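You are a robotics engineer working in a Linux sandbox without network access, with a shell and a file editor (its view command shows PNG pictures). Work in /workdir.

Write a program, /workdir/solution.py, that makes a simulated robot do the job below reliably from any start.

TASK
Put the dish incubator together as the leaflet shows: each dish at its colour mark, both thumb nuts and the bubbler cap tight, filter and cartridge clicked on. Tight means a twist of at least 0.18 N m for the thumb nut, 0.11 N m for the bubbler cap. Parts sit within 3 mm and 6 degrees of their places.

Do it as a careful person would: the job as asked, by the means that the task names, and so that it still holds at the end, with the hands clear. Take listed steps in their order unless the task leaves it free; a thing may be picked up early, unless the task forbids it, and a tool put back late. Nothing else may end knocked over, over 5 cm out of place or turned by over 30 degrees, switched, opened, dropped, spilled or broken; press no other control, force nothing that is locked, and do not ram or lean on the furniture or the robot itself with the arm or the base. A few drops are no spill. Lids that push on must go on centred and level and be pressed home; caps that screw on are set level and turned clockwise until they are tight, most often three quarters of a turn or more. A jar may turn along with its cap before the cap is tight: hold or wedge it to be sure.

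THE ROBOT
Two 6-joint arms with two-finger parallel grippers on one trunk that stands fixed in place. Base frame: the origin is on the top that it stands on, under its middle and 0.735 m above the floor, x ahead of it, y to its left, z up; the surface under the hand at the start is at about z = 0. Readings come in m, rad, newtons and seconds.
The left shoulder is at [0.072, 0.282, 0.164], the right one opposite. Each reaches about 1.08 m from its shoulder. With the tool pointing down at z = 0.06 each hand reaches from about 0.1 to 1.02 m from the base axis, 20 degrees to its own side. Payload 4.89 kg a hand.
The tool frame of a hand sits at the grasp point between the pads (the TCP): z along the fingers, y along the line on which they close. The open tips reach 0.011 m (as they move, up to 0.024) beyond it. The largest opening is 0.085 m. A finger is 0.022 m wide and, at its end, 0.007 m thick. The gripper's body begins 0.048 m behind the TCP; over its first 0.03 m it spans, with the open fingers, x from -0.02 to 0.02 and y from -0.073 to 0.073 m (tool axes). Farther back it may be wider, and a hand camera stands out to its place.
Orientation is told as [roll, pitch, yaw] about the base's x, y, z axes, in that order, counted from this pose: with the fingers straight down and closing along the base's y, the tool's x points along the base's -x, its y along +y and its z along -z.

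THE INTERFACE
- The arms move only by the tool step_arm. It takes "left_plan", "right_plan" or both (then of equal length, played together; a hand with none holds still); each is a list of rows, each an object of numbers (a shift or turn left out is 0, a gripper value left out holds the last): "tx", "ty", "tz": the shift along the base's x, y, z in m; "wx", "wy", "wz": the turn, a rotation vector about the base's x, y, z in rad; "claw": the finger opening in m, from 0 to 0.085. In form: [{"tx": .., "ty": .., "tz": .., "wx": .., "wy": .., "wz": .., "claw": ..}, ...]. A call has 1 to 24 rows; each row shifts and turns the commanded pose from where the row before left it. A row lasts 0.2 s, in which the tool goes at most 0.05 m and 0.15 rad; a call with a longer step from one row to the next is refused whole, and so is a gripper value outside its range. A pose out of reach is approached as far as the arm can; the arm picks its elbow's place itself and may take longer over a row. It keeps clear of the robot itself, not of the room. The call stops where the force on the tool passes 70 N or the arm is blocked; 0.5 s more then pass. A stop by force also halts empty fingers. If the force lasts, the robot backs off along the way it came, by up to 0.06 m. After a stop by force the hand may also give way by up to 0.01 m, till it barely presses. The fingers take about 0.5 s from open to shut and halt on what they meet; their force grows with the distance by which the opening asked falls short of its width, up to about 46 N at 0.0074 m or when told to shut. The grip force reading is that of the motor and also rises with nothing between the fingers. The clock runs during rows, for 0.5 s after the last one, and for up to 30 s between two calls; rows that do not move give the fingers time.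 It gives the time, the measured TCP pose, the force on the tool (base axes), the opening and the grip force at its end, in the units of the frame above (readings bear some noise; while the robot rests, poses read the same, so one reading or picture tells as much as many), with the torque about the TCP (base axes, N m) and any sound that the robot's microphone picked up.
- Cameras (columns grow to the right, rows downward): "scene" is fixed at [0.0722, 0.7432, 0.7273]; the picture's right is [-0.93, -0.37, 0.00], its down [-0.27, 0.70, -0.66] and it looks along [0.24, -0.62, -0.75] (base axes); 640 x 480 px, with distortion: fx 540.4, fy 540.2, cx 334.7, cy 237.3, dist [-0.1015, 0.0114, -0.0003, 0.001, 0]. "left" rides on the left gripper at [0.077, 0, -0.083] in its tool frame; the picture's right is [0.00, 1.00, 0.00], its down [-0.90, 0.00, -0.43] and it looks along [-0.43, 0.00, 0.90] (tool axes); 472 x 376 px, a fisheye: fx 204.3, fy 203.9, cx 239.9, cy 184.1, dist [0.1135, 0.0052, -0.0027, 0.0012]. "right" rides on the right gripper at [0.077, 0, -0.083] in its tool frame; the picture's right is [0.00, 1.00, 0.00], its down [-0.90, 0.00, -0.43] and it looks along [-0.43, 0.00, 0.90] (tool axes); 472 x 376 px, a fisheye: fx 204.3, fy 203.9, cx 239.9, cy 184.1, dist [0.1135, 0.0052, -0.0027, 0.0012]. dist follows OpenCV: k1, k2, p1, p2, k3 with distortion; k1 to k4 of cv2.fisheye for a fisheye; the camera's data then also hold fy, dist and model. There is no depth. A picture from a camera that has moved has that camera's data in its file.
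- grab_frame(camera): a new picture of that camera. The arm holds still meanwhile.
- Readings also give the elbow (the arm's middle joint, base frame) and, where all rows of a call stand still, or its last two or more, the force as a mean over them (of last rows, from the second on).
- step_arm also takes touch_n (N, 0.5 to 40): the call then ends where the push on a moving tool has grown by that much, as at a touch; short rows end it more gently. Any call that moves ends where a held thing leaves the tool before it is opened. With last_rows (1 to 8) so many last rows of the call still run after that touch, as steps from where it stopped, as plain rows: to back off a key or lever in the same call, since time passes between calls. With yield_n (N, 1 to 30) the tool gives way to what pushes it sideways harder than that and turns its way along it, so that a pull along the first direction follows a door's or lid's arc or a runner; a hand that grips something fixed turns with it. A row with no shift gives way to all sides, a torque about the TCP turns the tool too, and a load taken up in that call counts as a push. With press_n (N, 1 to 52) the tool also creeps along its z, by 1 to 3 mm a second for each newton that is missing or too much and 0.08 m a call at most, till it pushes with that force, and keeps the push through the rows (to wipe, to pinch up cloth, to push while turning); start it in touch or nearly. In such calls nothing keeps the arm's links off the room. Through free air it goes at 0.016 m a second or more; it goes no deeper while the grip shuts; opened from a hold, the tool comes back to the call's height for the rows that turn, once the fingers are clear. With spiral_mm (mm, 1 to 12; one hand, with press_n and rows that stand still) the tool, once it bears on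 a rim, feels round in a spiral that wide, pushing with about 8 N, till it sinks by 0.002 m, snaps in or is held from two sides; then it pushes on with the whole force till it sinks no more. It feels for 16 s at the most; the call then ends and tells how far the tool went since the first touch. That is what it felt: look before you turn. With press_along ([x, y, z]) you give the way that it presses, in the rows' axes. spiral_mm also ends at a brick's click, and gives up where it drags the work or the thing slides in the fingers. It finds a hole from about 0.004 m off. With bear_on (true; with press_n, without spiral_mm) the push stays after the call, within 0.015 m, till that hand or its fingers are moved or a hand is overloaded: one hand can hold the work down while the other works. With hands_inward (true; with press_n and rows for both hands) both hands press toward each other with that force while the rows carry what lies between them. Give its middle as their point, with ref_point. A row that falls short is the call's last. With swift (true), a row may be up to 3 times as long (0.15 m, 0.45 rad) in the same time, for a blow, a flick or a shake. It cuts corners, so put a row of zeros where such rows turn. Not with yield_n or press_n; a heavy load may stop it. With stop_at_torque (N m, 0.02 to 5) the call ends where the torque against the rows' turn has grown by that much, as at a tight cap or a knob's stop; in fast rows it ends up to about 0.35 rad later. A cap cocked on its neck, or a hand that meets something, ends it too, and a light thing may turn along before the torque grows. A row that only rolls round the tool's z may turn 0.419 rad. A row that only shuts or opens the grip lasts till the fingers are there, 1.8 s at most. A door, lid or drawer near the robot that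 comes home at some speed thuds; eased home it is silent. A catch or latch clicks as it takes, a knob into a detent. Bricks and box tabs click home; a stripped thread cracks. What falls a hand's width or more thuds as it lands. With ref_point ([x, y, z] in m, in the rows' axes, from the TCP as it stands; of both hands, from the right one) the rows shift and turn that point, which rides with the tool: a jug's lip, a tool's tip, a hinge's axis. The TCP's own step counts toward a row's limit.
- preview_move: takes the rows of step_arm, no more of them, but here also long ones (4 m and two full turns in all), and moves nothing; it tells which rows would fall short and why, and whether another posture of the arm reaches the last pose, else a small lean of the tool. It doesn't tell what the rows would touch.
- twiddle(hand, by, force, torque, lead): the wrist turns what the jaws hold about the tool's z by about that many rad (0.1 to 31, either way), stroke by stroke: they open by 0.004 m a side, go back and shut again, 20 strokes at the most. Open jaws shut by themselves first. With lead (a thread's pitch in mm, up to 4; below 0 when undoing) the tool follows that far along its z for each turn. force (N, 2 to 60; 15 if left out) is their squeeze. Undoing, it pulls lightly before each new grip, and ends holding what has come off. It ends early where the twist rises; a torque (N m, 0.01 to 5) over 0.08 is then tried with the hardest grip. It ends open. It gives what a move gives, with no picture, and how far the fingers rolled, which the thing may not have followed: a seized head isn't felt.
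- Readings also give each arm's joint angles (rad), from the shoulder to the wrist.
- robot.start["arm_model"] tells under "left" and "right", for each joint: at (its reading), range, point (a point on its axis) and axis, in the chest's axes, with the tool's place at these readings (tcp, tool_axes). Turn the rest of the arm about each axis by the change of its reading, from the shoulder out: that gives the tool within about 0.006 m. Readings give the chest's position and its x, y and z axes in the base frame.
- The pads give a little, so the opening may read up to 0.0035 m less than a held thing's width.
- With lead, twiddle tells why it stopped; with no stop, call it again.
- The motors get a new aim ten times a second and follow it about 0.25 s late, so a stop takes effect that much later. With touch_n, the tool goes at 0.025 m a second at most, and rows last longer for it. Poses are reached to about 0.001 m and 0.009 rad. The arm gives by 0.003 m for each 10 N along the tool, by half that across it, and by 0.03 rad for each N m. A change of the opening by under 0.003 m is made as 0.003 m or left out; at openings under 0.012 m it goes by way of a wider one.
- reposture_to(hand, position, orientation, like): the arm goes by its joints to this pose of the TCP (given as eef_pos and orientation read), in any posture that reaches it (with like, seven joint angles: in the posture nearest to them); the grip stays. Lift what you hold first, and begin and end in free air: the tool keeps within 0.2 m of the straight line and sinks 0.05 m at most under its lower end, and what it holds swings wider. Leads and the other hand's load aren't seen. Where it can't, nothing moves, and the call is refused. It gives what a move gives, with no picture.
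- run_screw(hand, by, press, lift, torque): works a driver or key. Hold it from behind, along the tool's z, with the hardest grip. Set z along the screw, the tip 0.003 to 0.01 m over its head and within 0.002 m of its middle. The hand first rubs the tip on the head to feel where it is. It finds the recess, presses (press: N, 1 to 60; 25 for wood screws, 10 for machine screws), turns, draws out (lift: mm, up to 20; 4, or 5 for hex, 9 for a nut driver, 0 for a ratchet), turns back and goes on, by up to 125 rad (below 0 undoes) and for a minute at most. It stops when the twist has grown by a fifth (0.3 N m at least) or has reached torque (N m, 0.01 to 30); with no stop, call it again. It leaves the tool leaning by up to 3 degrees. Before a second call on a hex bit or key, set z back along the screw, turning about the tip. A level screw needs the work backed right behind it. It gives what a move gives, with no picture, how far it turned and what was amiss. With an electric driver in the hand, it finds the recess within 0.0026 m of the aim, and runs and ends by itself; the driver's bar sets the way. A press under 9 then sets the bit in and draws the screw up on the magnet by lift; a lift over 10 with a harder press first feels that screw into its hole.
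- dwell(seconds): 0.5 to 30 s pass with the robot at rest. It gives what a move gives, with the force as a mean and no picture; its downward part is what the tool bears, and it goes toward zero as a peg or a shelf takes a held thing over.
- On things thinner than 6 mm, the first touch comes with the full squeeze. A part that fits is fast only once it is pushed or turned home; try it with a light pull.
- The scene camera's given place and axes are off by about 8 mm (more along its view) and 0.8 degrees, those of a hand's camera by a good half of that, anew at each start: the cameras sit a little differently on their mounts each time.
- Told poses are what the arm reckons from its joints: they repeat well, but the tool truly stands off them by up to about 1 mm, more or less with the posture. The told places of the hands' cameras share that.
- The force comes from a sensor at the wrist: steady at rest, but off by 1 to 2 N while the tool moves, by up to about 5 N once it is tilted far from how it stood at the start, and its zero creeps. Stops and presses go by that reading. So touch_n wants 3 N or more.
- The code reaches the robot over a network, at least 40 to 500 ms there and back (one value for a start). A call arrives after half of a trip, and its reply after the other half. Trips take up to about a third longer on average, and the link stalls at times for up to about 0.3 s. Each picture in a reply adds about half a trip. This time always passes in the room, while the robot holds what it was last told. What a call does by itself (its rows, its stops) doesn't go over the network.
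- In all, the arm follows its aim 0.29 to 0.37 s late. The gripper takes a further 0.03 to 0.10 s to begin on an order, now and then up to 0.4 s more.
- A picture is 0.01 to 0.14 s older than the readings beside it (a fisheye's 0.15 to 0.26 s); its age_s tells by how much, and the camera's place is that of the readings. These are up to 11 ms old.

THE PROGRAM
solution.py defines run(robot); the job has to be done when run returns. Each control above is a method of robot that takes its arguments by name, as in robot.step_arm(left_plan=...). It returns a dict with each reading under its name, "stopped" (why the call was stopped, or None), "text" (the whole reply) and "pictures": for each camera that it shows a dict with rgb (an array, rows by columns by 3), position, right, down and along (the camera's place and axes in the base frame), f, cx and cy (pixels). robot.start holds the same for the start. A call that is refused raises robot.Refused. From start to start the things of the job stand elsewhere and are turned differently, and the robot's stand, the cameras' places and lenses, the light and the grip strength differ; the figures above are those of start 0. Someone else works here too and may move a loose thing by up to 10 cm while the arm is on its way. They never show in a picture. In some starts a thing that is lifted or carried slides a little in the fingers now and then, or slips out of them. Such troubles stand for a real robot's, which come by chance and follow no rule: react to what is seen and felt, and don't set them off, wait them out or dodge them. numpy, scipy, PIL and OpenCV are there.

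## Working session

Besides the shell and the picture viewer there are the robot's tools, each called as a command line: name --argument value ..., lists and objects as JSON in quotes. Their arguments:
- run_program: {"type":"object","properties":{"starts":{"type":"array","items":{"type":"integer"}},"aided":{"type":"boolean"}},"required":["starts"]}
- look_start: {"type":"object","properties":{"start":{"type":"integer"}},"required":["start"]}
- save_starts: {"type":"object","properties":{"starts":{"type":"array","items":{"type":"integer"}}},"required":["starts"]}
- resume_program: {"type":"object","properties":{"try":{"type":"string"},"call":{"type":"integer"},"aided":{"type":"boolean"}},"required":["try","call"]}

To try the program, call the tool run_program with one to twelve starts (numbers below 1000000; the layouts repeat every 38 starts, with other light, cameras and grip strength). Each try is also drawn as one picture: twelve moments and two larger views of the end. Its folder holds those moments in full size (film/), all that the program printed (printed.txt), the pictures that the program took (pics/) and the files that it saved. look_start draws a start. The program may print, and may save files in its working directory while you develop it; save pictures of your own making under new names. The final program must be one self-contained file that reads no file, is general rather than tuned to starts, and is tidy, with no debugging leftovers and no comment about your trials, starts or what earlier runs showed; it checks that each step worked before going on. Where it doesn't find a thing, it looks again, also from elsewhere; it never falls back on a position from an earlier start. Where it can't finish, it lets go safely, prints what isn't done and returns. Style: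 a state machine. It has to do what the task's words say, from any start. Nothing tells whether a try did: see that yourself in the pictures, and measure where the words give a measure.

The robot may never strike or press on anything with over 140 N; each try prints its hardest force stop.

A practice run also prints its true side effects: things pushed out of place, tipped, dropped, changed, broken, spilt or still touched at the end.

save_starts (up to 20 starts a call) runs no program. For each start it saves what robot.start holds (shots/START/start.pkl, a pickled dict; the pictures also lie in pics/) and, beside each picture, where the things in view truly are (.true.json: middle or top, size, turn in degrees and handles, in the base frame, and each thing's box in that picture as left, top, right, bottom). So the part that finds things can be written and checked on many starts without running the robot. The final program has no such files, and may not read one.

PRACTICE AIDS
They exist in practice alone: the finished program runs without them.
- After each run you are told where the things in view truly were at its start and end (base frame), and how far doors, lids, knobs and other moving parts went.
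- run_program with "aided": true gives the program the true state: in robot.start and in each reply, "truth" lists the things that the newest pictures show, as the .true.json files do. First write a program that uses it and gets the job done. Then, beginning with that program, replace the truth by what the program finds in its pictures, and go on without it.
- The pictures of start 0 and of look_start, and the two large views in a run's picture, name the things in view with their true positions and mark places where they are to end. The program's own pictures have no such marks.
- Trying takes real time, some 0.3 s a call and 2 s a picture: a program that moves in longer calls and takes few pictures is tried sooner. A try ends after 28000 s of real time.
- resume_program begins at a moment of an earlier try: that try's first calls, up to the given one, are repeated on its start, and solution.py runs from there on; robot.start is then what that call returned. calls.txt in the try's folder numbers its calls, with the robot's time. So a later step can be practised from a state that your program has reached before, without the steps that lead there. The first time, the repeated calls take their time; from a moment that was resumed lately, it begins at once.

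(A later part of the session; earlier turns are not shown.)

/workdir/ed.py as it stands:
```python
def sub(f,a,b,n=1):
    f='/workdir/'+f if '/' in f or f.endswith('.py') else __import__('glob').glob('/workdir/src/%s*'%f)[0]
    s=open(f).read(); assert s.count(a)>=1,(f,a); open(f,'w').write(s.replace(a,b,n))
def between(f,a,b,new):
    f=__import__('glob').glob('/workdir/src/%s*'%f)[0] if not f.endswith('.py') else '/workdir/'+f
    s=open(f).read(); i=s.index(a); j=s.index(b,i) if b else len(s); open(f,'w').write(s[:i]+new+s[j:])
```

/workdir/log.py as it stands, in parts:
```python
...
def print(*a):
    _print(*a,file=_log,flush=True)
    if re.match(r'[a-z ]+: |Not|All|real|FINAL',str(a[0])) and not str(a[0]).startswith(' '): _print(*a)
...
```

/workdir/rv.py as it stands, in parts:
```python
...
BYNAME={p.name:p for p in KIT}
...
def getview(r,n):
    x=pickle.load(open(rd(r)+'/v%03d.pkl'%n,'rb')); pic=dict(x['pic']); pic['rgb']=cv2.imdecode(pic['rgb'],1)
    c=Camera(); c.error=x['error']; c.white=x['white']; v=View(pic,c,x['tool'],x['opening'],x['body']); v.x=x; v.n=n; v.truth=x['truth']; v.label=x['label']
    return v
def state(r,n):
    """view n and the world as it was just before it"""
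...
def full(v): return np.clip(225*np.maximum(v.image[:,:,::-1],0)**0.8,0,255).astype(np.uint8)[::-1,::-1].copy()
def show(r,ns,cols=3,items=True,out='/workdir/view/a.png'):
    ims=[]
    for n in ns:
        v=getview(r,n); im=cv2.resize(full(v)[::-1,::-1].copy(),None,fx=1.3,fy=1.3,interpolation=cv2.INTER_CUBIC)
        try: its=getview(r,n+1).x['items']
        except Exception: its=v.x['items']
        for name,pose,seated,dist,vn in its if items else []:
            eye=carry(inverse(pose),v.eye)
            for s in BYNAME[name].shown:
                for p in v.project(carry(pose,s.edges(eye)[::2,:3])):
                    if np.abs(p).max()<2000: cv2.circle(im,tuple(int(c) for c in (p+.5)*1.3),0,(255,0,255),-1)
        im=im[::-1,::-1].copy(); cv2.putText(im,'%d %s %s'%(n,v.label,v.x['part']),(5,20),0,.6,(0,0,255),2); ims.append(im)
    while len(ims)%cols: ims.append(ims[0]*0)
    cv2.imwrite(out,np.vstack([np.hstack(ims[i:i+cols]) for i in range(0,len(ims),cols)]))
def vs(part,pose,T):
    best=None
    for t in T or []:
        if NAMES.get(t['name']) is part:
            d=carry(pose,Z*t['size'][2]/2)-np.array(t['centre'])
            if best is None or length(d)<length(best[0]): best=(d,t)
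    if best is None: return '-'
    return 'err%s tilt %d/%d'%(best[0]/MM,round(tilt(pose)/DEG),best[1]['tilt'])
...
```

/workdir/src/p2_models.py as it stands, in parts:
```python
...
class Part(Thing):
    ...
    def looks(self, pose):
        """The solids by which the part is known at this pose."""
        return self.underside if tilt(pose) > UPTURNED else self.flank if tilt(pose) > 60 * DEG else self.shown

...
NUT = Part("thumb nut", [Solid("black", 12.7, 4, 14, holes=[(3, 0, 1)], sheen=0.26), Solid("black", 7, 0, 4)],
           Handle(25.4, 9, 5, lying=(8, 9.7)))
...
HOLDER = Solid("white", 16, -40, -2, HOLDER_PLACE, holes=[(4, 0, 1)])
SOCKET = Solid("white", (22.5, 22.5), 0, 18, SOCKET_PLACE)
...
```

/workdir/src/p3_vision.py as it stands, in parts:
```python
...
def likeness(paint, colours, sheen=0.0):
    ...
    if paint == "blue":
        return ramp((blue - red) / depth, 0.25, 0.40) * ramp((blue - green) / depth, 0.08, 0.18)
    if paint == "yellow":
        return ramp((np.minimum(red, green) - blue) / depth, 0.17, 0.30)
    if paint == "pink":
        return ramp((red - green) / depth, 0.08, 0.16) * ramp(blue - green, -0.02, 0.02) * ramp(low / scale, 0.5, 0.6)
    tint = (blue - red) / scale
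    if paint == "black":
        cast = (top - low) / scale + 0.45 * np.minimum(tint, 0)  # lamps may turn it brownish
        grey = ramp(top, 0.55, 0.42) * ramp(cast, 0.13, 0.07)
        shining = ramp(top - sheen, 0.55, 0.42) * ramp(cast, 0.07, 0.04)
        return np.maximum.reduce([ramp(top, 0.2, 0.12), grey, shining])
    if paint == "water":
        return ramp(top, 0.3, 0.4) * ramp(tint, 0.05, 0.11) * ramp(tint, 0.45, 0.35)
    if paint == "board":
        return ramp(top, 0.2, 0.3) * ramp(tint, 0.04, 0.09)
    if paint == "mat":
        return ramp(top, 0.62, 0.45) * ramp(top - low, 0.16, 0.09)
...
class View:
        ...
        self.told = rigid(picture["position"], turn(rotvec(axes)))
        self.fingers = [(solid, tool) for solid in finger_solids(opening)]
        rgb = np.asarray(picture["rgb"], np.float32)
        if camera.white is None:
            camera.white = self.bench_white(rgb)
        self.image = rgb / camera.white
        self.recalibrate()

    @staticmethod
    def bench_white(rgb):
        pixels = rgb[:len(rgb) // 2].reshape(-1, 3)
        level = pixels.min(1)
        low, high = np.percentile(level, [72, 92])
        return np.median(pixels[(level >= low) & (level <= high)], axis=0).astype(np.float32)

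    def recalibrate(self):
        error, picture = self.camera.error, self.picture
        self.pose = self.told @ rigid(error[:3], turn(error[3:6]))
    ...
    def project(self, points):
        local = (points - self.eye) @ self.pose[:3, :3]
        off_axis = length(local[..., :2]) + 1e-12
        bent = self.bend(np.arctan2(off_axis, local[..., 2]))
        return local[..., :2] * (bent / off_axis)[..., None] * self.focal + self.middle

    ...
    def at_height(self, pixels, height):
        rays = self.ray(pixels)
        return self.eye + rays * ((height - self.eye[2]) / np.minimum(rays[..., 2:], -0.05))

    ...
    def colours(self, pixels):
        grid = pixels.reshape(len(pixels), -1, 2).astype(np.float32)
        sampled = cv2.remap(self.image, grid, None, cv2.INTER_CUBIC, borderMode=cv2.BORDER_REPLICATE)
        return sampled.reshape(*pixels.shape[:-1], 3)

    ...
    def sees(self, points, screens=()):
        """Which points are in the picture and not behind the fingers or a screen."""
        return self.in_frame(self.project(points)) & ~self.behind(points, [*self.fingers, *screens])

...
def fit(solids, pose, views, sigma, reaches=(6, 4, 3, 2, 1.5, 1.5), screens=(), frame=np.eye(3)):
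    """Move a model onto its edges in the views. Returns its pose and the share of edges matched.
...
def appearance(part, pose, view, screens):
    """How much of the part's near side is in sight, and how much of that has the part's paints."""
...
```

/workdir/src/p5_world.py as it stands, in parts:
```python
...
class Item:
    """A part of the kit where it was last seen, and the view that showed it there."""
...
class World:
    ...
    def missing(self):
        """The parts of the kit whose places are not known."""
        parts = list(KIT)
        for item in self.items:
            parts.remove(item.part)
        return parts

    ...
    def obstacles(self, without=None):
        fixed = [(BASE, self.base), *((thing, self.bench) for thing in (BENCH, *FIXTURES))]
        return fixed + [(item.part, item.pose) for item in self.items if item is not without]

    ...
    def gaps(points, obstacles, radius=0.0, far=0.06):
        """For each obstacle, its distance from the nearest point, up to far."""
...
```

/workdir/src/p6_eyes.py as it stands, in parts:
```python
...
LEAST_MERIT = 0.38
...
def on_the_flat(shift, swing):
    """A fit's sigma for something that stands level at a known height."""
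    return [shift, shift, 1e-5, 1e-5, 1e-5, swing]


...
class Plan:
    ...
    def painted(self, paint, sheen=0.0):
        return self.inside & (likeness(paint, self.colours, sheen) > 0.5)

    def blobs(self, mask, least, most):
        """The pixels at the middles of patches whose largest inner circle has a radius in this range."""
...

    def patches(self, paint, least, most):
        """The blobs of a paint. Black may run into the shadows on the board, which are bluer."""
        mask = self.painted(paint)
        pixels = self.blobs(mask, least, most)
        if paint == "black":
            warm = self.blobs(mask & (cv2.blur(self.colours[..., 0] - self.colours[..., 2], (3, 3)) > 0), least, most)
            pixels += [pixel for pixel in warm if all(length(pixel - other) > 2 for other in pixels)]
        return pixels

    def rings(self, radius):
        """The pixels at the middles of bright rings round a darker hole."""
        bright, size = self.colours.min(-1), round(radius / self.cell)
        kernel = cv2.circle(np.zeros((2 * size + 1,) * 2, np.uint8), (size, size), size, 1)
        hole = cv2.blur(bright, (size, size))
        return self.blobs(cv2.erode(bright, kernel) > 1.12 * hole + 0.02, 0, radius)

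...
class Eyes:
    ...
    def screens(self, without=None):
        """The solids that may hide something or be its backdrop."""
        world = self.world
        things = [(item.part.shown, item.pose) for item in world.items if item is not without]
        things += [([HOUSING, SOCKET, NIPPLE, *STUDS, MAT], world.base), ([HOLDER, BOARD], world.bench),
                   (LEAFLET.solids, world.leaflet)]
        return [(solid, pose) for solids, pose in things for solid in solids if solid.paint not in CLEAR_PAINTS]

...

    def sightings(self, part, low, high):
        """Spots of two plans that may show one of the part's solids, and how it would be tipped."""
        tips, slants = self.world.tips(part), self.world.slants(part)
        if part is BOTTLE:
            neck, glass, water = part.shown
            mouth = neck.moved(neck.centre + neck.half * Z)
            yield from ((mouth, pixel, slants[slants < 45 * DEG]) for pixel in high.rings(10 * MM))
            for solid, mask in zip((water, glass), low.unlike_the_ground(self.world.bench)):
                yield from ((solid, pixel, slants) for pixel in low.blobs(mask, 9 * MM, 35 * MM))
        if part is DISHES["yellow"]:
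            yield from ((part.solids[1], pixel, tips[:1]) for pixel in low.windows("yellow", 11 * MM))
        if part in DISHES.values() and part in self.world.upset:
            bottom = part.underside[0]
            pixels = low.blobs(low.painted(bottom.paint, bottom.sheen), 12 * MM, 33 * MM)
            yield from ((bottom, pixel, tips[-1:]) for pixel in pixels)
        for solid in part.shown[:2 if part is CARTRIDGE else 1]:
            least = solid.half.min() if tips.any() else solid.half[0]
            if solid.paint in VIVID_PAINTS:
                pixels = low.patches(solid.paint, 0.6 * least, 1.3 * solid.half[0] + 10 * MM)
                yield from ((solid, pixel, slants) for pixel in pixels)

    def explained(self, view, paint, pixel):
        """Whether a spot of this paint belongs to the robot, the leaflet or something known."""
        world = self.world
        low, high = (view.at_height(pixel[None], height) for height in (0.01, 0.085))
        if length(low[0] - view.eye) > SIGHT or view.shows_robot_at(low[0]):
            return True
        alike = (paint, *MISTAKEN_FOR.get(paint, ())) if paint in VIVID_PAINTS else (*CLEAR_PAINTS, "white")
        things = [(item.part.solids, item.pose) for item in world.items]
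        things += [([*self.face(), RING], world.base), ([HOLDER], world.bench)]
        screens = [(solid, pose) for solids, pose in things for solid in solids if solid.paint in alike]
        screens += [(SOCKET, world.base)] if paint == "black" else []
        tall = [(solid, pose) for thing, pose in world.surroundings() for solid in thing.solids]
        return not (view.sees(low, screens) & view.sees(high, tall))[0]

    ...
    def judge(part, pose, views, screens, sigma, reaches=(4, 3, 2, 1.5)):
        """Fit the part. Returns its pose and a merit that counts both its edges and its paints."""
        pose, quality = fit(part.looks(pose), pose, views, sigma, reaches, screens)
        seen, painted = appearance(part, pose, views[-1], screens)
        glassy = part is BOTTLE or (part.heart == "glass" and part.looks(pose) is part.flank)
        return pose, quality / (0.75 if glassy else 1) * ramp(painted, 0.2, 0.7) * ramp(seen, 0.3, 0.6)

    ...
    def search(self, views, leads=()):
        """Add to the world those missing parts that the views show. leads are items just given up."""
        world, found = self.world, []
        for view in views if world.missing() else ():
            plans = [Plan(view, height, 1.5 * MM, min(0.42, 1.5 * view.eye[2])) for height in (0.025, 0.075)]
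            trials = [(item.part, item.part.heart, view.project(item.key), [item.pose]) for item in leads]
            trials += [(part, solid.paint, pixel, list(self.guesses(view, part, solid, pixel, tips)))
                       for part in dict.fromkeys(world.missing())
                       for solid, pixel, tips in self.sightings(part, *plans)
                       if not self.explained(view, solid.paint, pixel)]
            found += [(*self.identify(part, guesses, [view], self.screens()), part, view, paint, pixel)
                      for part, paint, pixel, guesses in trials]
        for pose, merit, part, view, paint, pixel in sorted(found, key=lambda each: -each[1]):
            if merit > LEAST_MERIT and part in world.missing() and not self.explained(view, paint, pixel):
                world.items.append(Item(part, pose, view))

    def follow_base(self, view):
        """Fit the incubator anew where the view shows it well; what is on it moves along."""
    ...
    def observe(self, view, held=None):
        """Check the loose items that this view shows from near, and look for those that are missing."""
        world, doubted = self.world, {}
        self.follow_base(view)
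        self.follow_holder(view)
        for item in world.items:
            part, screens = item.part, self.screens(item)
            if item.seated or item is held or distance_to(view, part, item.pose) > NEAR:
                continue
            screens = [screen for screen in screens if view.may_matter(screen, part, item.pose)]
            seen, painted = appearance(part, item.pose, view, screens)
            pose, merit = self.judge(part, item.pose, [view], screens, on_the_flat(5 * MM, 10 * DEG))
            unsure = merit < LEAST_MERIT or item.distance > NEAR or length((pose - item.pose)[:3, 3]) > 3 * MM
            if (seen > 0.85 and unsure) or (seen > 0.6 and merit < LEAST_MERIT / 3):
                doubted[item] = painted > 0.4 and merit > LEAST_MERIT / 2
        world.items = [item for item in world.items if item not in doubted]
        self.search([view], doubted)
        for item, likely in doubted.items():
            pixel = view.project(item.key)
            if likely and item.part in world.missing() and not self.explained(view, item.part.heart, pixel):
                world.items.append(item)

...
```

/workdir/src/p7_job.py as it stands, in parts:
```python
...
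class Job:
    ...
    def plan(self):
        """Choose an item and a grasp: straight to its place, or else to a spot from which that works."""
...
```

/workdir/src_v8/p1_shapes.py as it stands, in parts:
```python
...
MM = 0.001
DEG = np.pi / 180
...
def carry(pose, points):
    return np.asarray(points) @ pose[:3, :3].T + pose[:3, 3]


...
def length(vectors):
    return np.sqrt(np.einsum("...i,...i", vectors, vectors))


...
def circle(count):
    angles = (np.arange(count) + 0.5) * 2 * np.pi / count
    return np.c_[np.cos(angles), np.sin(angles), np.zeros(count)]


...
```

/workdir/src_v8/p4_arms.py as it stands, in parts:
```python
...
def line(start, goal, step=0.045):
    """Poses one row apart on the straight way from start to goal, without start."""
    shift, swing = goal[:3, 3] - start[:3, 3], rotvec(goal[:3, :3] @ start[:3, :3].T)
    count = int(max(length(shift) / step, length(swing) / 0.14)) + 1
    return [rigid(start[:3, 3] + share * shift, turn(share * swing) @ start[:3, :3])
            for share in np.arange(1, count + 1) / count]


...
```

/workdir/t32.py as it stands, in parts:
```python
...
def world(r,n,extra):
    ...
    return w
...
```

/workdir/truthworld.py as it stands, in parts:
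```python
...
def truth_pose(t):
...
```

```bash
cd /workdir && export OMP_NUM_THREADS=1 && rm -rf src_v9 && cp -r src src_v9 && python3 - <<'E'
from ed import *
between('p6','    def patches(self, paint, least, most):','    def rings(','''    def warm(self):
        return cv2.blur(self.colours[..., 0] - self.colours[..., 2], (3, 3)) > 0

''')
sub('p6','''    def sightings(self, part, low, high):''','''    def patches(self, plan, paint, least, most):
        """The blobs of a paint. On the board, black may run into shadows, which are bluer."""
        view, mask = plan.view, plan.painted(paint)
        pixels = plan.blobs(mask, least, most)
        for pixel in plan.blobs(mask & plan.warm(), least, most) if paint == "black" else ():
            in_the_open = view.sees(view.at_height(pixel[None], 0.01), self.screens())[0]
            if in_the_open and all(length(pixel - other) > 2 for other in pixels):
                pixels.append(pixel)
        return pixels

    def sightings(self, part, low, high):''')
sub('p6','pixels = low.patches(solid.paint, 0.6','pixels = self.patches(low, solid.paint, 0.6')
sub('p6','[(SOCKET, world.base)] if paint','[(SOCKET, world.base), (HOLDER, world.bench)] if paint')
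sub('p6','''            if merit > LEAST_MERIT and part in world.missing() and not self.explained(view, paint, pixel):
                world.items.append(Item(part, pose, view))
''','''            shadow = paint == "black" and world.gaps(carry(pose, part.skin), world.obstacles()[2:]).min() < -4 * MM
            if merit > LEAST_MERIT + 0.2 * shadow and part in world.missing() and not self.explained(view, paint, pixel):
                world.items.append(Item(part, pose, view))
''')
E
cat dev.py; python3 t87.py; time python3 t39.py 'nut|cartridge' '04[67]' 7 'false|off'
```

```text
import pickle,glob,json,os,time
for _f in sorted(glob.glob('/workdir/src/p*.py')): exec(compile(open(_f).read(),_f,'exec'))
from viz import overlay,sheet
class FakeLink:
    def __init__(s,start):
        s.robot=s; s.start=start; s.reading=dict(start)
def fake(n=0): return FakeLink(pickle.load(open(f'/workdir/shots/{n}/start.pkl','rb')))
046_start184 27 thumb nut m 0.85 d 0.19 err[ 0.2  0.  -0. ] tilt 0/0
046_start184 27 thumb nut m 0.42 d 0.18 err[-48.5  66.2   5.5] tilt 90/0
046_start184 34 thumb nut m 0.83 d 0.19 err[ 0.2 -0.2 -0. ] tilt 0/0
046_start184 34 thumb nut m 0.53 d 0.26 err[89.4 16.  -0. ] tilt 0/0
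046_start196 25 cartridge m 0.54 d 0.35 err[-1.1  0.2 -0.2] tilt 90/90
047_start219 16 cartridge m 0.62 d 0.31 err[ 0.5 -0.7 -0.2] tilt 90/90
047_start219 16 thumb nut m 0.56 d 0.18 err[ 77.4 310.3  44.4] tilt 90/10
047_start219 30 cartridge m 0.52 d 0.34 err[ 0.8  0.4 -0.2] tilt 90/90
047_start219 51 thumb nut m 0.56 d 0.29 err[ 0.1 -0.3 -0. ] tilt 0/0
047_start219 51 cartridge m 0.54 d 0.40 err[-0.1  0.9 -0.2] tilt 90/90
047_start219 65 thumb nut m 0.46 d 0.19 err[-0.2 -0.1 -0. ] tilt 0/0
[(('cartridge', 'good'), 58), (('cartridge', 'missed'), 10), (('cartridge', 'off'), 2), (('thumb nut', 'false'), 3), (('thumb nut', 'good'), 71), (('thumb nut', 'missed'), 3), (('thumb nut', 'off'), 3)]
thumb nut false 046_start184 27 approach err[-48.5  66.2   5.5] tilt 90/0
thumb nut false 046_start184 34 approach err[89.4 16.  -0. ] tilt 0/0
cartridge off 047_start190 51 inspect err[11.3  5.8 -8.2] tilt 90/90
thumb nut off 047_start199 23 approach err[0.  3.3 4. ] tilt 0/44
thumb nut off 047_start199 30 inspect err[-5.5  9.6  9.5] tilt 90/44
thumb nut off 047_start199 51 inspect err[-0.9 -1.1 -0.5] tilt 15/43
cartridge off 047_start200 22 inspect err[ 9.  -0.7 -8.2] tilt 90/90
thumb nut false 047_start219 16 inspect err[ 77.4 310.3  44.4] tilt 90/10
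real	1m46.828s
user	3m20.214s
sys	0m0.865s
```

```bash
cd /workdir && export OMP_NUM_THREADS=1 && cat > t88.py <<'E'
# settle merits of seated nuts / cartridge in check views
from rv import *
import sys
from multiprocessing import Pool
def one(f):
    r,n='/workdir/'+os.path.dirname(f),int(f[-7:-4]); v=getview(r,n)
    if v.label!='check' or v.x['part'] not in('thumb nut','cartridge'): return []
    v,w,e=state(r,n); part=BYNAME[v.x['part']]
    its=[i for i in w.items if i.part is part and i.seated]
    it=min(its,key=lambda i:length((i.key-v.tool[:3,3])[:2])); e.follow_base(v)
    p,m=e.judge(part,it.pose,[v],e.screens(it),on_the_flat(3*MM,5*DEG))
    return [(part.name,round(m,2),f[5:],round(length((p-it.pose)[:3,3])/MM,1),vs(part,p,v.truth))]
F=sorted(glob.glob('runs/%s*/v*.pkl'%sys.argv[1]))
R=sum(Pool(2).map(one,F,4),[])
for nm in('thumb nut','cartridge'):
    Q=sorted([r for r in R if r[0]==nm],key=lambda r:r[1]); print(nm,len(Q),np.percentile([q[1]*100 for q in Q],[0,10,50,90]),'shift',np.percentile([q[3] for q in Q],[50,90,100]))
    for q in Q[:5]: print(q)
E
time python3 t88.py '04[367]'; time python3 t60.py 'nut|cartridge' '04[67]' 2
```

```text
thumb nut 72 [15. 44. 56. 85.] shift [0.4 0.8 2.2]
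('thumb nut', np.float64(0.15), '047_start199/v056.pkl', np.float64(0.7), 'err[ 0.3  0.2 -0. ] tilt 0/0')
('thumb nut', np.float64(0.22), '047_start199/v057.pkl', np.float64(2.2), 'err[ 1.1  1.3 -0. ] tilt 0/0')
('thumb nut', np.float64(0.3), '047_start199/v043.pkl', np.float64(0.3), 'err[ 0.5 -0.8  0. ] tilt 0/0')
('thumb nut', np.float64(0.35), '046_start181/v064.pkl', np.float64(0.4), 'err[-1.1 -0.7 -0. ] tilt 0/0')
('thumb nut', np.float64(0.39), '047_start202/v050.pkl', np.float64(0.3), 'err[-0.   0.4  0. ] tilt 0/0')
cartridge 36 [ 0.  46.  51.  58.5] shift [0.7 1.4 2. ]
('cartridge', np.float64(0.0), '046_start190/v072.pkl', np.float64(2.0), 'err[183.7 -37.   69. ] tilt 0/90')
('cartridge', np.float64(0.0), '046_start190/v073.pkl', np.float64(0.5), 'err[185.3 -36.1  69. ] tilt 0/90')
('cartridge', np.float64(0.0), '046_start190/v074.pkl', np.float64(0.9), 'err[184.8 -35.8  69. ] tilt 0/90')
('cartridge', np.float64(0.45), '047_start202/v068.pkl', np.float64(0.3), 'err[ 0.8 -0.1 -1. ] tilt 0/1')
('cartridge', np.float64(0.47), '046_start181/v084.pkl', np.float64(0.3), 'err[-0.4 -0.5 -3. ] tilt 0/0')
[(('cartridge', 0, 'good'), 30), (('cartridge', 1, 'good'), 30), (('nut', 0, 'fail'), 7), (('nut', 0, 'good'), 57), (('nut', 0, 'off'), 2), (('nut', 1, 'fail'), 7), (('nut', 1, 'good'), 57), (('nut', 1, 'off'), 2)]
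nut 0 fail 046_start184/v047.pkl inspect err[12.4 68.2 -0. ] tilt 0/0
nut 1 fail 046_start184/v047.pkl inspect err[12.4 68.2 -0. ] tilt 0/0
nut 0 fail 047_start199/v044.pkl inspect err[302.4  76.3  -4. ] tilt 0/43
nut 1 fail 047_start199/v044.pkl inspect err[302.4  76.3  -4. ] tilt 0/43
nut 0 fail 047_start200/v044.pkl inspect err[124.7  27.9   5.5] tilt 90/0
nut 1 fail 047_start200/v044.pkl inspect err[124.7  27.9   5.5] tilt 90/0
nut 0 fail 047_start219/v046.pkl approach err[126.3 126.9  -0. ] tilt 0/0
nut 1 fail 047_start219/v046.pkl approach err[126.3 126.9  -0. ] tilt 0/0
nut 0 fail 047_start219/v048.pkl inspect err[ 0.2 -0.2 -0. ] tilt 0/0
nut 1 fail 047_start219/v048.pkl inspect err[ 0.2 -0.2 -0. ] tilt 0/0
nut 0 fail 047_start219/v052.pkl inspect err[ 40.6 297.6  82.5] tilt 90/10
nut 1 fail 047_start219/v052.pkl inspect err[ 40.6 297.6  82.5] tilt 90/10
nut 0 off 047_start219/v064.pkl inspect err[ 0.5 -0.1 -1. ] tilt 0/10
nut 1 off 047_start219/v064.pkl inspect err[ 0.5 -0.1 -1. ] tilt 0/10
nut 0 off 047_start219/v068.pkl approach err[ 0.1 -0.2 -1. ] tilt 0/10
nut 1 off 047_start219/v068.pkl approach err[ 0.1 -0.2 -1. ] tilt 0/10
nut 0 fail 047_start219/v072.pkl approach err[59.7 99.9 -0. ] tilt 0/0
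nut 1 fail 047_start219/v072.pkl approach err[59.7 99.9 -0. ] tilt 0/0
real	0m13.241s
user	0m22.739s
sys	0m1.631s

real	1m56.607s
user	3m29.887s
sys	0m1.117s
```

```bash
cd /workdir && export OMP_NUM_THREADS=1 && cat > t89.py <<'E'
from rv import *
import sys
cr=[]
for r,n in [('047_start199',56),('047_start199',57),('047_start199',43),('046_start181',64),('047_start219',48),('047_start199',44),('047_start200',44),('046_start184',47)]:
    v,w,e=state(r,n)
    its=[i for i in w.items if i.part is NUT and i.seated==(v.label=='check')]
    i=min(its,key=lambda i:length((i.key-v.tool[:3,3])[:2]))
    im=cv2.resize(full(v)[::-1,::-1].copy(),None,fx=5,fy=5,interpolation=cv2.INTER_CUBIC)
    c=(v.project(i.key)*5).astype(int); im=cv2.copyMakeBorder(im,190,190,190,190,0); x=im[c[1]:c[1]+380,c[0]:c[0]+380][::-1,::-1].copy()
    cv2.putText(x,'%s %d'%(r[-3:],n),(5,20),0,.6,(0,0,255),2); cr.append(x)
    sc=e.screens(i); p,q=fit(NUT.looks(i.pose),i.pose,[v],on_the_flat(3*MM,5*DEG),(4,3,2,1.5),sc)
    print(r,n,'q %.2f'%q,np.array(appearance(NUT,p,v,sc))*100, v.colours(v.project(carry(p,circle(6)*.008+.014*Z))).reshape(-1,3).mean(0)*100)
cv2.imwrite('view/a.png',np.vstack([np.hstack(cr[i:i+4]) for i in range(0,len(cr),4)]))
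E
python3 t89.py; grep -n -A12 'settle thumb' runs/047_start199/log.txt | cut -c1-170 | head -70
```

```text
047_start199 56 q 0.28 [100.   45.2] [52.3 53.4 56.2]
047_start199 57 q 0.43 [100.   51.1] [39.8 41.1 43.9]
047_start199 43 q 0.45 [100.   52.9] [42.6 43.8 46.4]
046_start181 64 q 0.36 [100.  73.] [46.5 47.4 49.6]
047_start219 48 q -0.00 [100.    0.3] [65.1 70.6 72.6]
047_start199 44 q 0.00 [39.5 17.7] [47.3 48.6 50. ]
047_start200 44 q -0.05 [30.3 38.5] [81.7 83.2 83.6]
046_start184 47 q 0.24 [25.3 31.8] [97.  92.8 59.1]
85:     settle thumb nut m 0.26 d[-0.2 -0.2 -0. ] a0.0 err[ 0.5 -0.8  0. ] tilt 0/0 yaw 0 base[-0.1 -0.1]
86-check    thumb nut   c225 v43 t425 r915 cpu0.3 
87-     . twiddle ['fingers rolled: 9.425'] z 119.4
88-     . twiddle ['fingers rolled: 9.425'] z 116.6
89-     . twiddle ['fingers rolled: 9.425'] z 115.3
90-     . twiddle ['fingers rolled: 9.425'] z 114.6
91-     . twiddle ['fingers rolled: 0.0', 'stopped: the twist at the wrist rose to the torque asked for'] z 114.6
92-screw    thumb nut   c240 v44 t618 r1438 cpu0.3 
93-inspect  thumb nut   c244 v44 t624 r1450 cpu1.2 
94-plan     thumb nut   c246 v45 t624 r1459 cpu2.6 right lean 40/0 gap 10.0/10.0 aside True
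95-approach thumb nut   c250 v45 t634 r1470 cpu1.3 err[298.8 104.9   1.8] tilt 90/43 yaw 0
96-grip     thumb nut   c253 v46 t642 r1483 cpu0.0 w 58.0
97-put_aside thumb nut   c259 v46 t657 r1515 cpu0.1 
--
111:     settle thumb nut m 0.13 d[ 0.7 -0.1  0. ] a0.0 err[ 0.3  0.2 -0. ] tilt 0/0 yaw 0 base[-0.3  0.6]
112:     settle thumb nut m 0.27 d[ 1.   1.8 -0. ] a0.0 err[ 0.6  1.6 -0. ] tilt 0/0 yaw 0 base[0.2 0.3]
113-check    thumb nut   c318 v56 t767 r1697 cpu0.5 
114-     . twiddle ['fingers rolled: 9.425'] z 118.1
115-     . twiddle ['fingers rolled: 9.425'] z 117.2
116-     . twiddle ['fingers rolled: 9.425'] z 115.0
117-     . twiddle ['fingers rolled: 8.971', 'stopped: the twist at the wrist rose to the torque asked for'] z 114.1
118-screw    thumb nut   c334 v58 t958 r2216 cpu0.5 
119-inspect  bottle      c338 v58 t964 r2228 cpu2.7 
120-plan     bottle      c340 v59 t964 r2234 cpu0.2 left lean 0/0 gap 9.9/9.9 aside False
121-approach bottle      c344 v59 t972 r2243 cpu2.4 err[0.1 0.5 0. ] tilt 0/0 yaw -2
122-grip     bottle      c347 v60 t981 r2257 cpu0.0 w 34.4
123-deliver  bottle      c350 v60 t984 r2265 cpu0.2 hold err[ 0.  -0.1  4.7] tilt 0/1 yaw -0 base[-0.6  0.3]
124-     feel True [ 0.  -0.4  5.1] F [ 1.7 -0.7 -0.1]
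```

View /workdir/view/a.png

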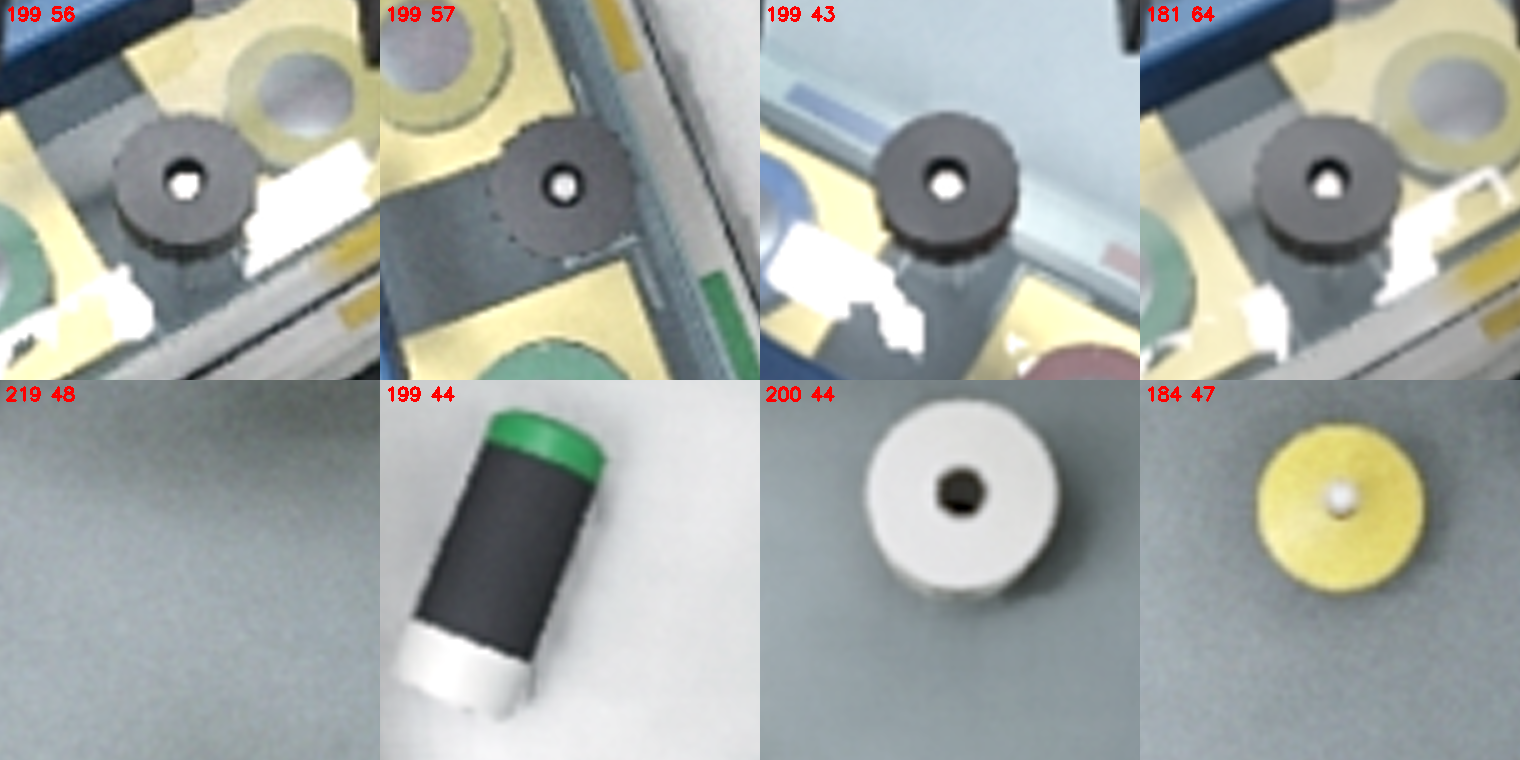

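```bash
cd /workdir && export OMP_NUM_THREADS=1 && cat > t90.py <<'E'
from rv import *
import sys
from multiprocessing import Pool
def one(f):
    r,n='/workdir/'+os.path.dirname(f),int(f[-7:-4]); v=getview(r,n); out=[]
    if v.x['part']!='thumb nut' or v.label=='deliver': return out
    for t in v.truth or []:
        if t['name']=='thumb nut' and t['tilt']<3 and length(v.eye-t['centre'])<.27:
            c=np.array(t['centre']); top=c+circle(16)*.008+.007*Z; ring=np.vstack([c+circle(16)*r+.007*Z for r in(.017,.021)])
            if v.sees(np.vstack([top,ring])).all(): out.append((f,c[2]>.06,v.colours(v.project(top)).reshape(-1,3),v.colours(v.project(ring)).reshape(-1,3),c[2]))
    return out
F=sorted(glob.glob('runs/03[248]*/v*.pkl')+glob.glob('runs/04[367]*/v*.pkl'))
R=sum(Pool(2).map(one,F,8),[]); pickle.dump(R,open('t90.pkl','wb')); print(len(R))
im=np.full((900,1800,3),255,np.uint8)
def ch(c): s=c.max(-1)+.06; return (c[...,1]-c[...,0])/s,(c[...,2]-c[...,1])/s,c.max(-1)
for k in np.arange(-.1,.16,.05):
    cv2.line(im,(int(400+k*3000),0),(int(400+k*3000),900),(200,200,200)); cv2.line(im,(0,int(450-k*3000)),(900,int(450-k*3000)),(200,200,200)); cv2.line(im,(int(1300+k*3000),0),(int(1300+k*3000),900),(200,200,200))
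    cv2.putText(im,'%.2f'%k,(int(400+k*3000),890),0,.5,0); cv2.putText(im,'%.2f'%k,(0,int(450-k*3000)),0,.5,0); cv2.putText(im,'%.2f'%k,(int(1300+k*3000),890),0,.5,0)
for k in np.arange(0,1,.2): cv2.putText(im,'%.1f'%k,(920,int(880-k*880)),0,.5,0)
for f,seated,top,ring,z in R:
    L=[(top.mean(0),(0,160,0) if seated else (0,0,255))]
    if .013<z<.02:
        o=np.argsort(ring.max(1)); L+=[(ring[o[10:18]].mean(0),(255,0,0)),(ring[o[-10:]].mean(0),(255,160,0))]
    for c,col in L:
        a,b,t=ch(c); cv2.circle(im,(int(400+a*3000),int(450-b*3000)),2,col,-1); cv2.circle(im,(int(1300+a*3000),int(880-t*880)),2,col,-1)
cv2.imwrite('view/a.png',im)
print('noise',np.median([[ch(r[2])[0].std(),ch(r[2])[1].std(),(ch(r[2])[0]+ch(r[2])[1]).std()] for r in R],0)*100)
E
python3 t90.py
```

```text
542
noise [1.4 1.5 1.6]
```

View /workdir/view/a.png

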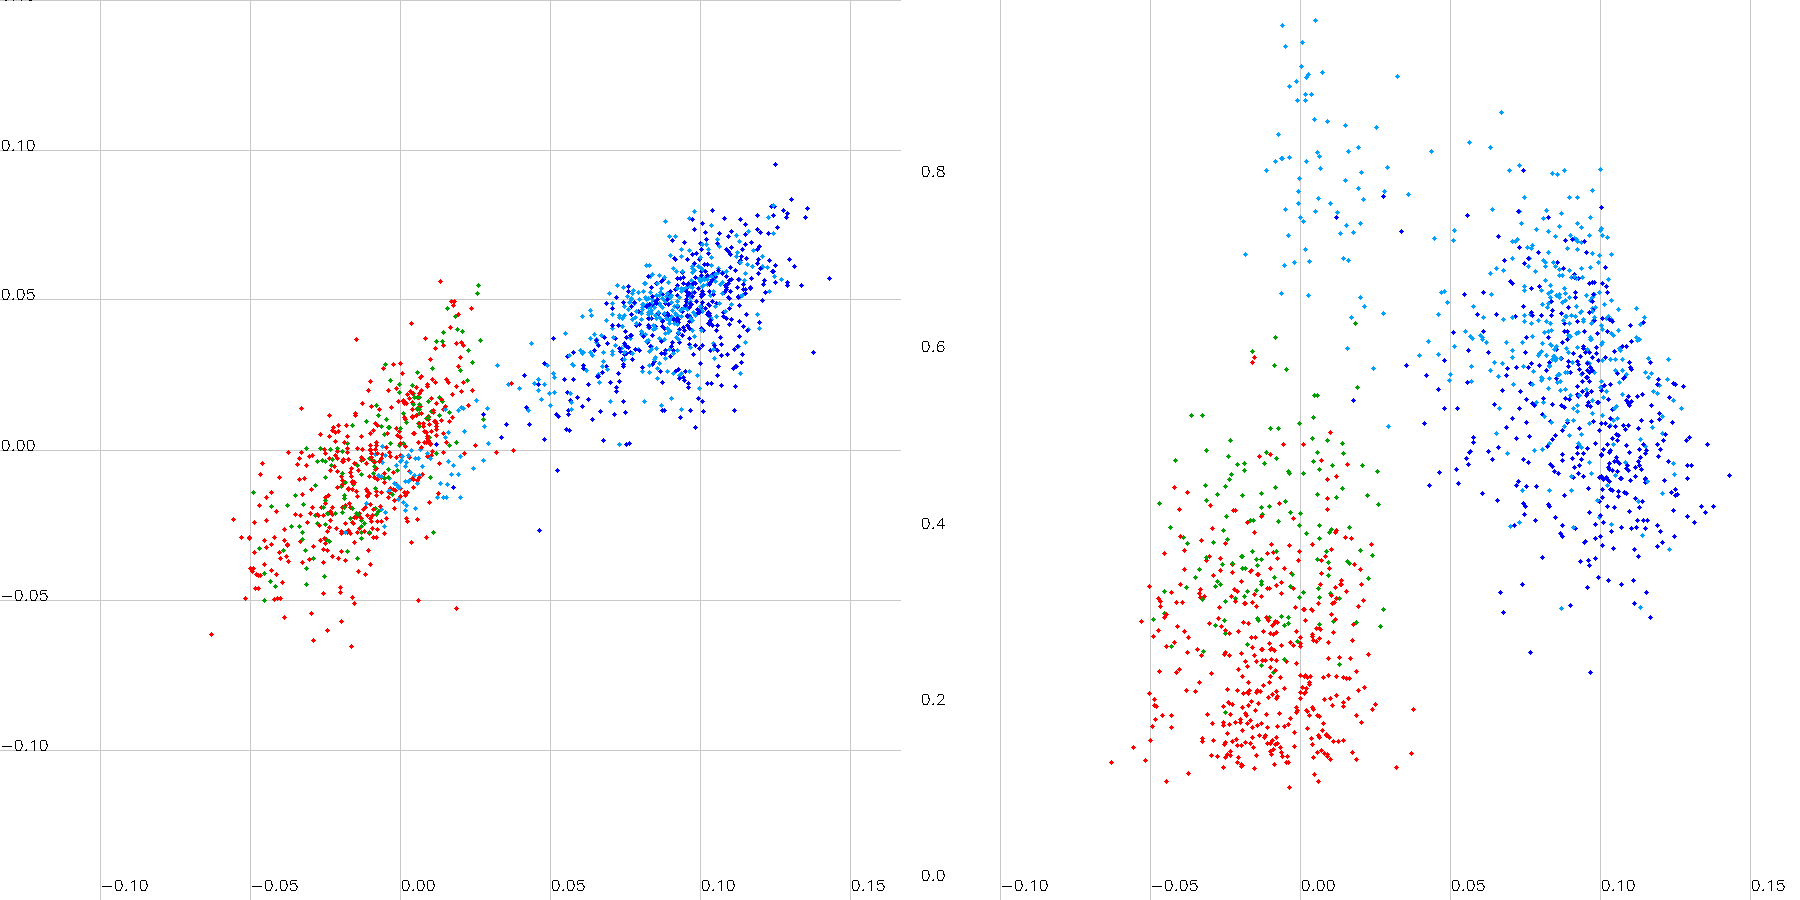

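```bash
cd /workdir && export OMP_NUM_THREADS=1 && python3 - <<'E'
from ed import *
sub('p3','''        cast = (top - low) / scale + 0.45 * np.minimum(tint, 0)  # lamps may turn it brownish
''','''        # Lamps may turn it brownish or bluish, but not greenish like the board.
        cast = np.maximum((top - low) / scale - 0.45 * np.abs(tint), 1.5 * (green - red) / scale)
''')
sub('p6','''            shadow = paint == "black" and world.gaps(carry(pose, part.skin), world.obstacles()[2:]).min() < -4 * MM
            if merit > LEAST_MERIT + 0.2 * shadow and part in world.missing() and not self.explained(view, paint, pixel):
                world.items.append(Item(part, pose, view))
''','''            item = Item(part, pose, view)
            convincing = merit > LEAST_MERIT + 0.2 * self.shadowy(item)
            if convincing and part in world.missing() and not self.explained(view, paint, pixel):
                world.items.append(item)
''')
sub('p6','''    @staticmethod
    def judge(''','''    def shadowy(self, item):
        """Whether it is a nut that lies where something else is, and so may be only that thing's shadow."""
        others = self.world.obstacles(item)[2:]
        return item.part is NUT and self.world.gaps(carry(item.pose, NUT.skin), others).min() < -4 * MM

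    @staticmethod
    def judge(''')
sub('p6','''            if (seen > 0.85 and unsure) or (seen > 0.6 and merit < LEAST_MERIT / 3):
''','''            if (seen > 0.85 and unsure) or ((seen > 0.6 or self.shadowy(item)) and merit < LEAST_MERIT / 3):
''')
E
python3 t88.py '04[367]'; python3 t60.py 'nut|cartridge' '04[67]' 2;  python3 t39.py 'nut|cartridge' '04[67]' 7 'false|off'
```

```text
thumb nut 72 [41.  46.1 56.5 85. ] shift [0.4 0.8 1. ]
('thumb nut', np.float64(0.41), '047_start199/v056.pkl', np.float64(0.8), 'err[ 0.4  0.2 -0. ] tilt 0/0')
('thumb nut', np.float64(0.43), '043_start189/v048.pkl', np.float64(0.8), 'err[0.9 0.7 0. ] tilt 0/0')
('thumb nut', np.float64(0.43), '046_start184/v052.pkl', np.float64(0.7), 'err[-0.2  0.6  0. ] tilt 0/0')
('thumb nut', np.float64(0.44), '043_start189/v047.pkl', np.float64(0.5), 'err[-0.   0.8  0. ] tilt 0/0')
('thumb nut', np.float64(0.44), '046_start194/v047.pkl', np.float64(0.4), 'err[0.7 0.2 0. ] tilt 0/0')
cartridge 36 [ 0.  47.  51.5 58.5] shift [0.7 1.4 2. ]
('cartridge', np.float64(0.0), '046_start190/v072.pkl', np.float64(2.0), 'err[183.7 -37.   69. ] tilt 0/90')
('cartridge', np.float64(0.0), '046_start190/v073.pkl', np.float64(0.5), 'err[185.3 -36.1  69. ] tilt 0/90')
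('cartridge', np.float64(0.0), '046_start190/v074.pkl', np.float64(0.9), 'err[184.8 -35.8  69. ] tilt 0/90')
('cartridge', np.float64(0.47), '043_start183/v068.pkl', np.float64(1.0), 'err[ 1.1  0.4 -3. ] tilt 0/2')
('cartridge', np.float64(0.47), '047_start190/v076.pkl', np.float64(1.1), 'err[-0.7  0.3 -3. ] tilt 0/1')
[(('cartridge', 0, 'good'), 30), (('cartridge', 1, 'good'), 30), (('nut', 0, 'fail'), 2), (('nut', 0, 'good'), 57), (('nut', 0, 'off'), 4), (('nut', 1, 'fail'), 2), (('nut', 1, 'good'), 57), (('nut', 1, 'off'), 4)]
nut 0 off 046_start181/v062.pkl approach err[-0.5  0.2 -1. ] tilt 0/10
nut 1 off 046_start181/v062.pkl approach err[-0.5  0.2 -1. ] tilt 0/10
nut 0 fail 046_start184/v047.pkl inspect err[12.4 68.2 -0. ] tilt 0/0
nut 1 fail 046_start184/v047.pkl inspect err[12.4 68.2 -0. ] tilt 0/0
nut 0 fail 047_start219/v048.pkl inspect err[ 0.2 -0.2 -0. ] tilt 0/0
nut 1 fail 047_start219/v048.pkl inspect err[ 0.2 -0.2 -0. ] tilt 0/0
nut 0 off 047_start219/v052.pkl inspect err[-12.9 298.8  44.7] tilt 94/10
nut 1 off 047_start219/v052.pkl inspect err[-12.9 298.8  44.7] tilt 94/10
nut 0 off 047_start219/v064.pkl inspect err[ 0.6  0.  -1. ] tilt 0/10
nut 1 off 047_start219/v064.pkl inspect err[ 0.6  0.  -1. ] tilt 0/10
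nut 0 off 047_start219/v068.pkl approach err[ 0.1 -0.2 -1. ] tilt 0/10
nut 1 off 047_start219/v068.pkl approach err[ 0.1 -0.2 -1. ] tilt 0/10
[(('cartridge', 'good'), 59), (('cartridge', 'missed'), 9), (('cartridge', 'off'), 2), (('thumb nut', 'false'), 3), (('thumb nut', 'good'), 72), (('thumb nut', 'missed'), 2), (('thumb nut', 'off'), 3)]
thumb nut false 046_start184 27 approach err[-48.5  66.2   5.5] tilt 90/0
thumb nut false 046_start184 34 approach err[89.6 16.  -0. ] tilt 0/0
cartridge off 047_start190 51 inspect err[11.3  5.8 -8.2] tilt 90/90
thumb nut off 047_start199 23 approach err[-0.1  3.2  4. ] tilt 0/44
thumb nut off 047_start199 30 inspect err[-4.2  9.3  9.5] tilt 90/44
thumb nut off 047_start199 51 inspect err[-0.9 -1.1 -0.6] tilt 15/43
cartridge off 047_start200 22 inspect err[ 8.9 -0.7 -8.2] tilt 90/90
thumb nut false 047_start219 16 inspect err[ 77.4 310.3  44.4] tilt 90/10
```

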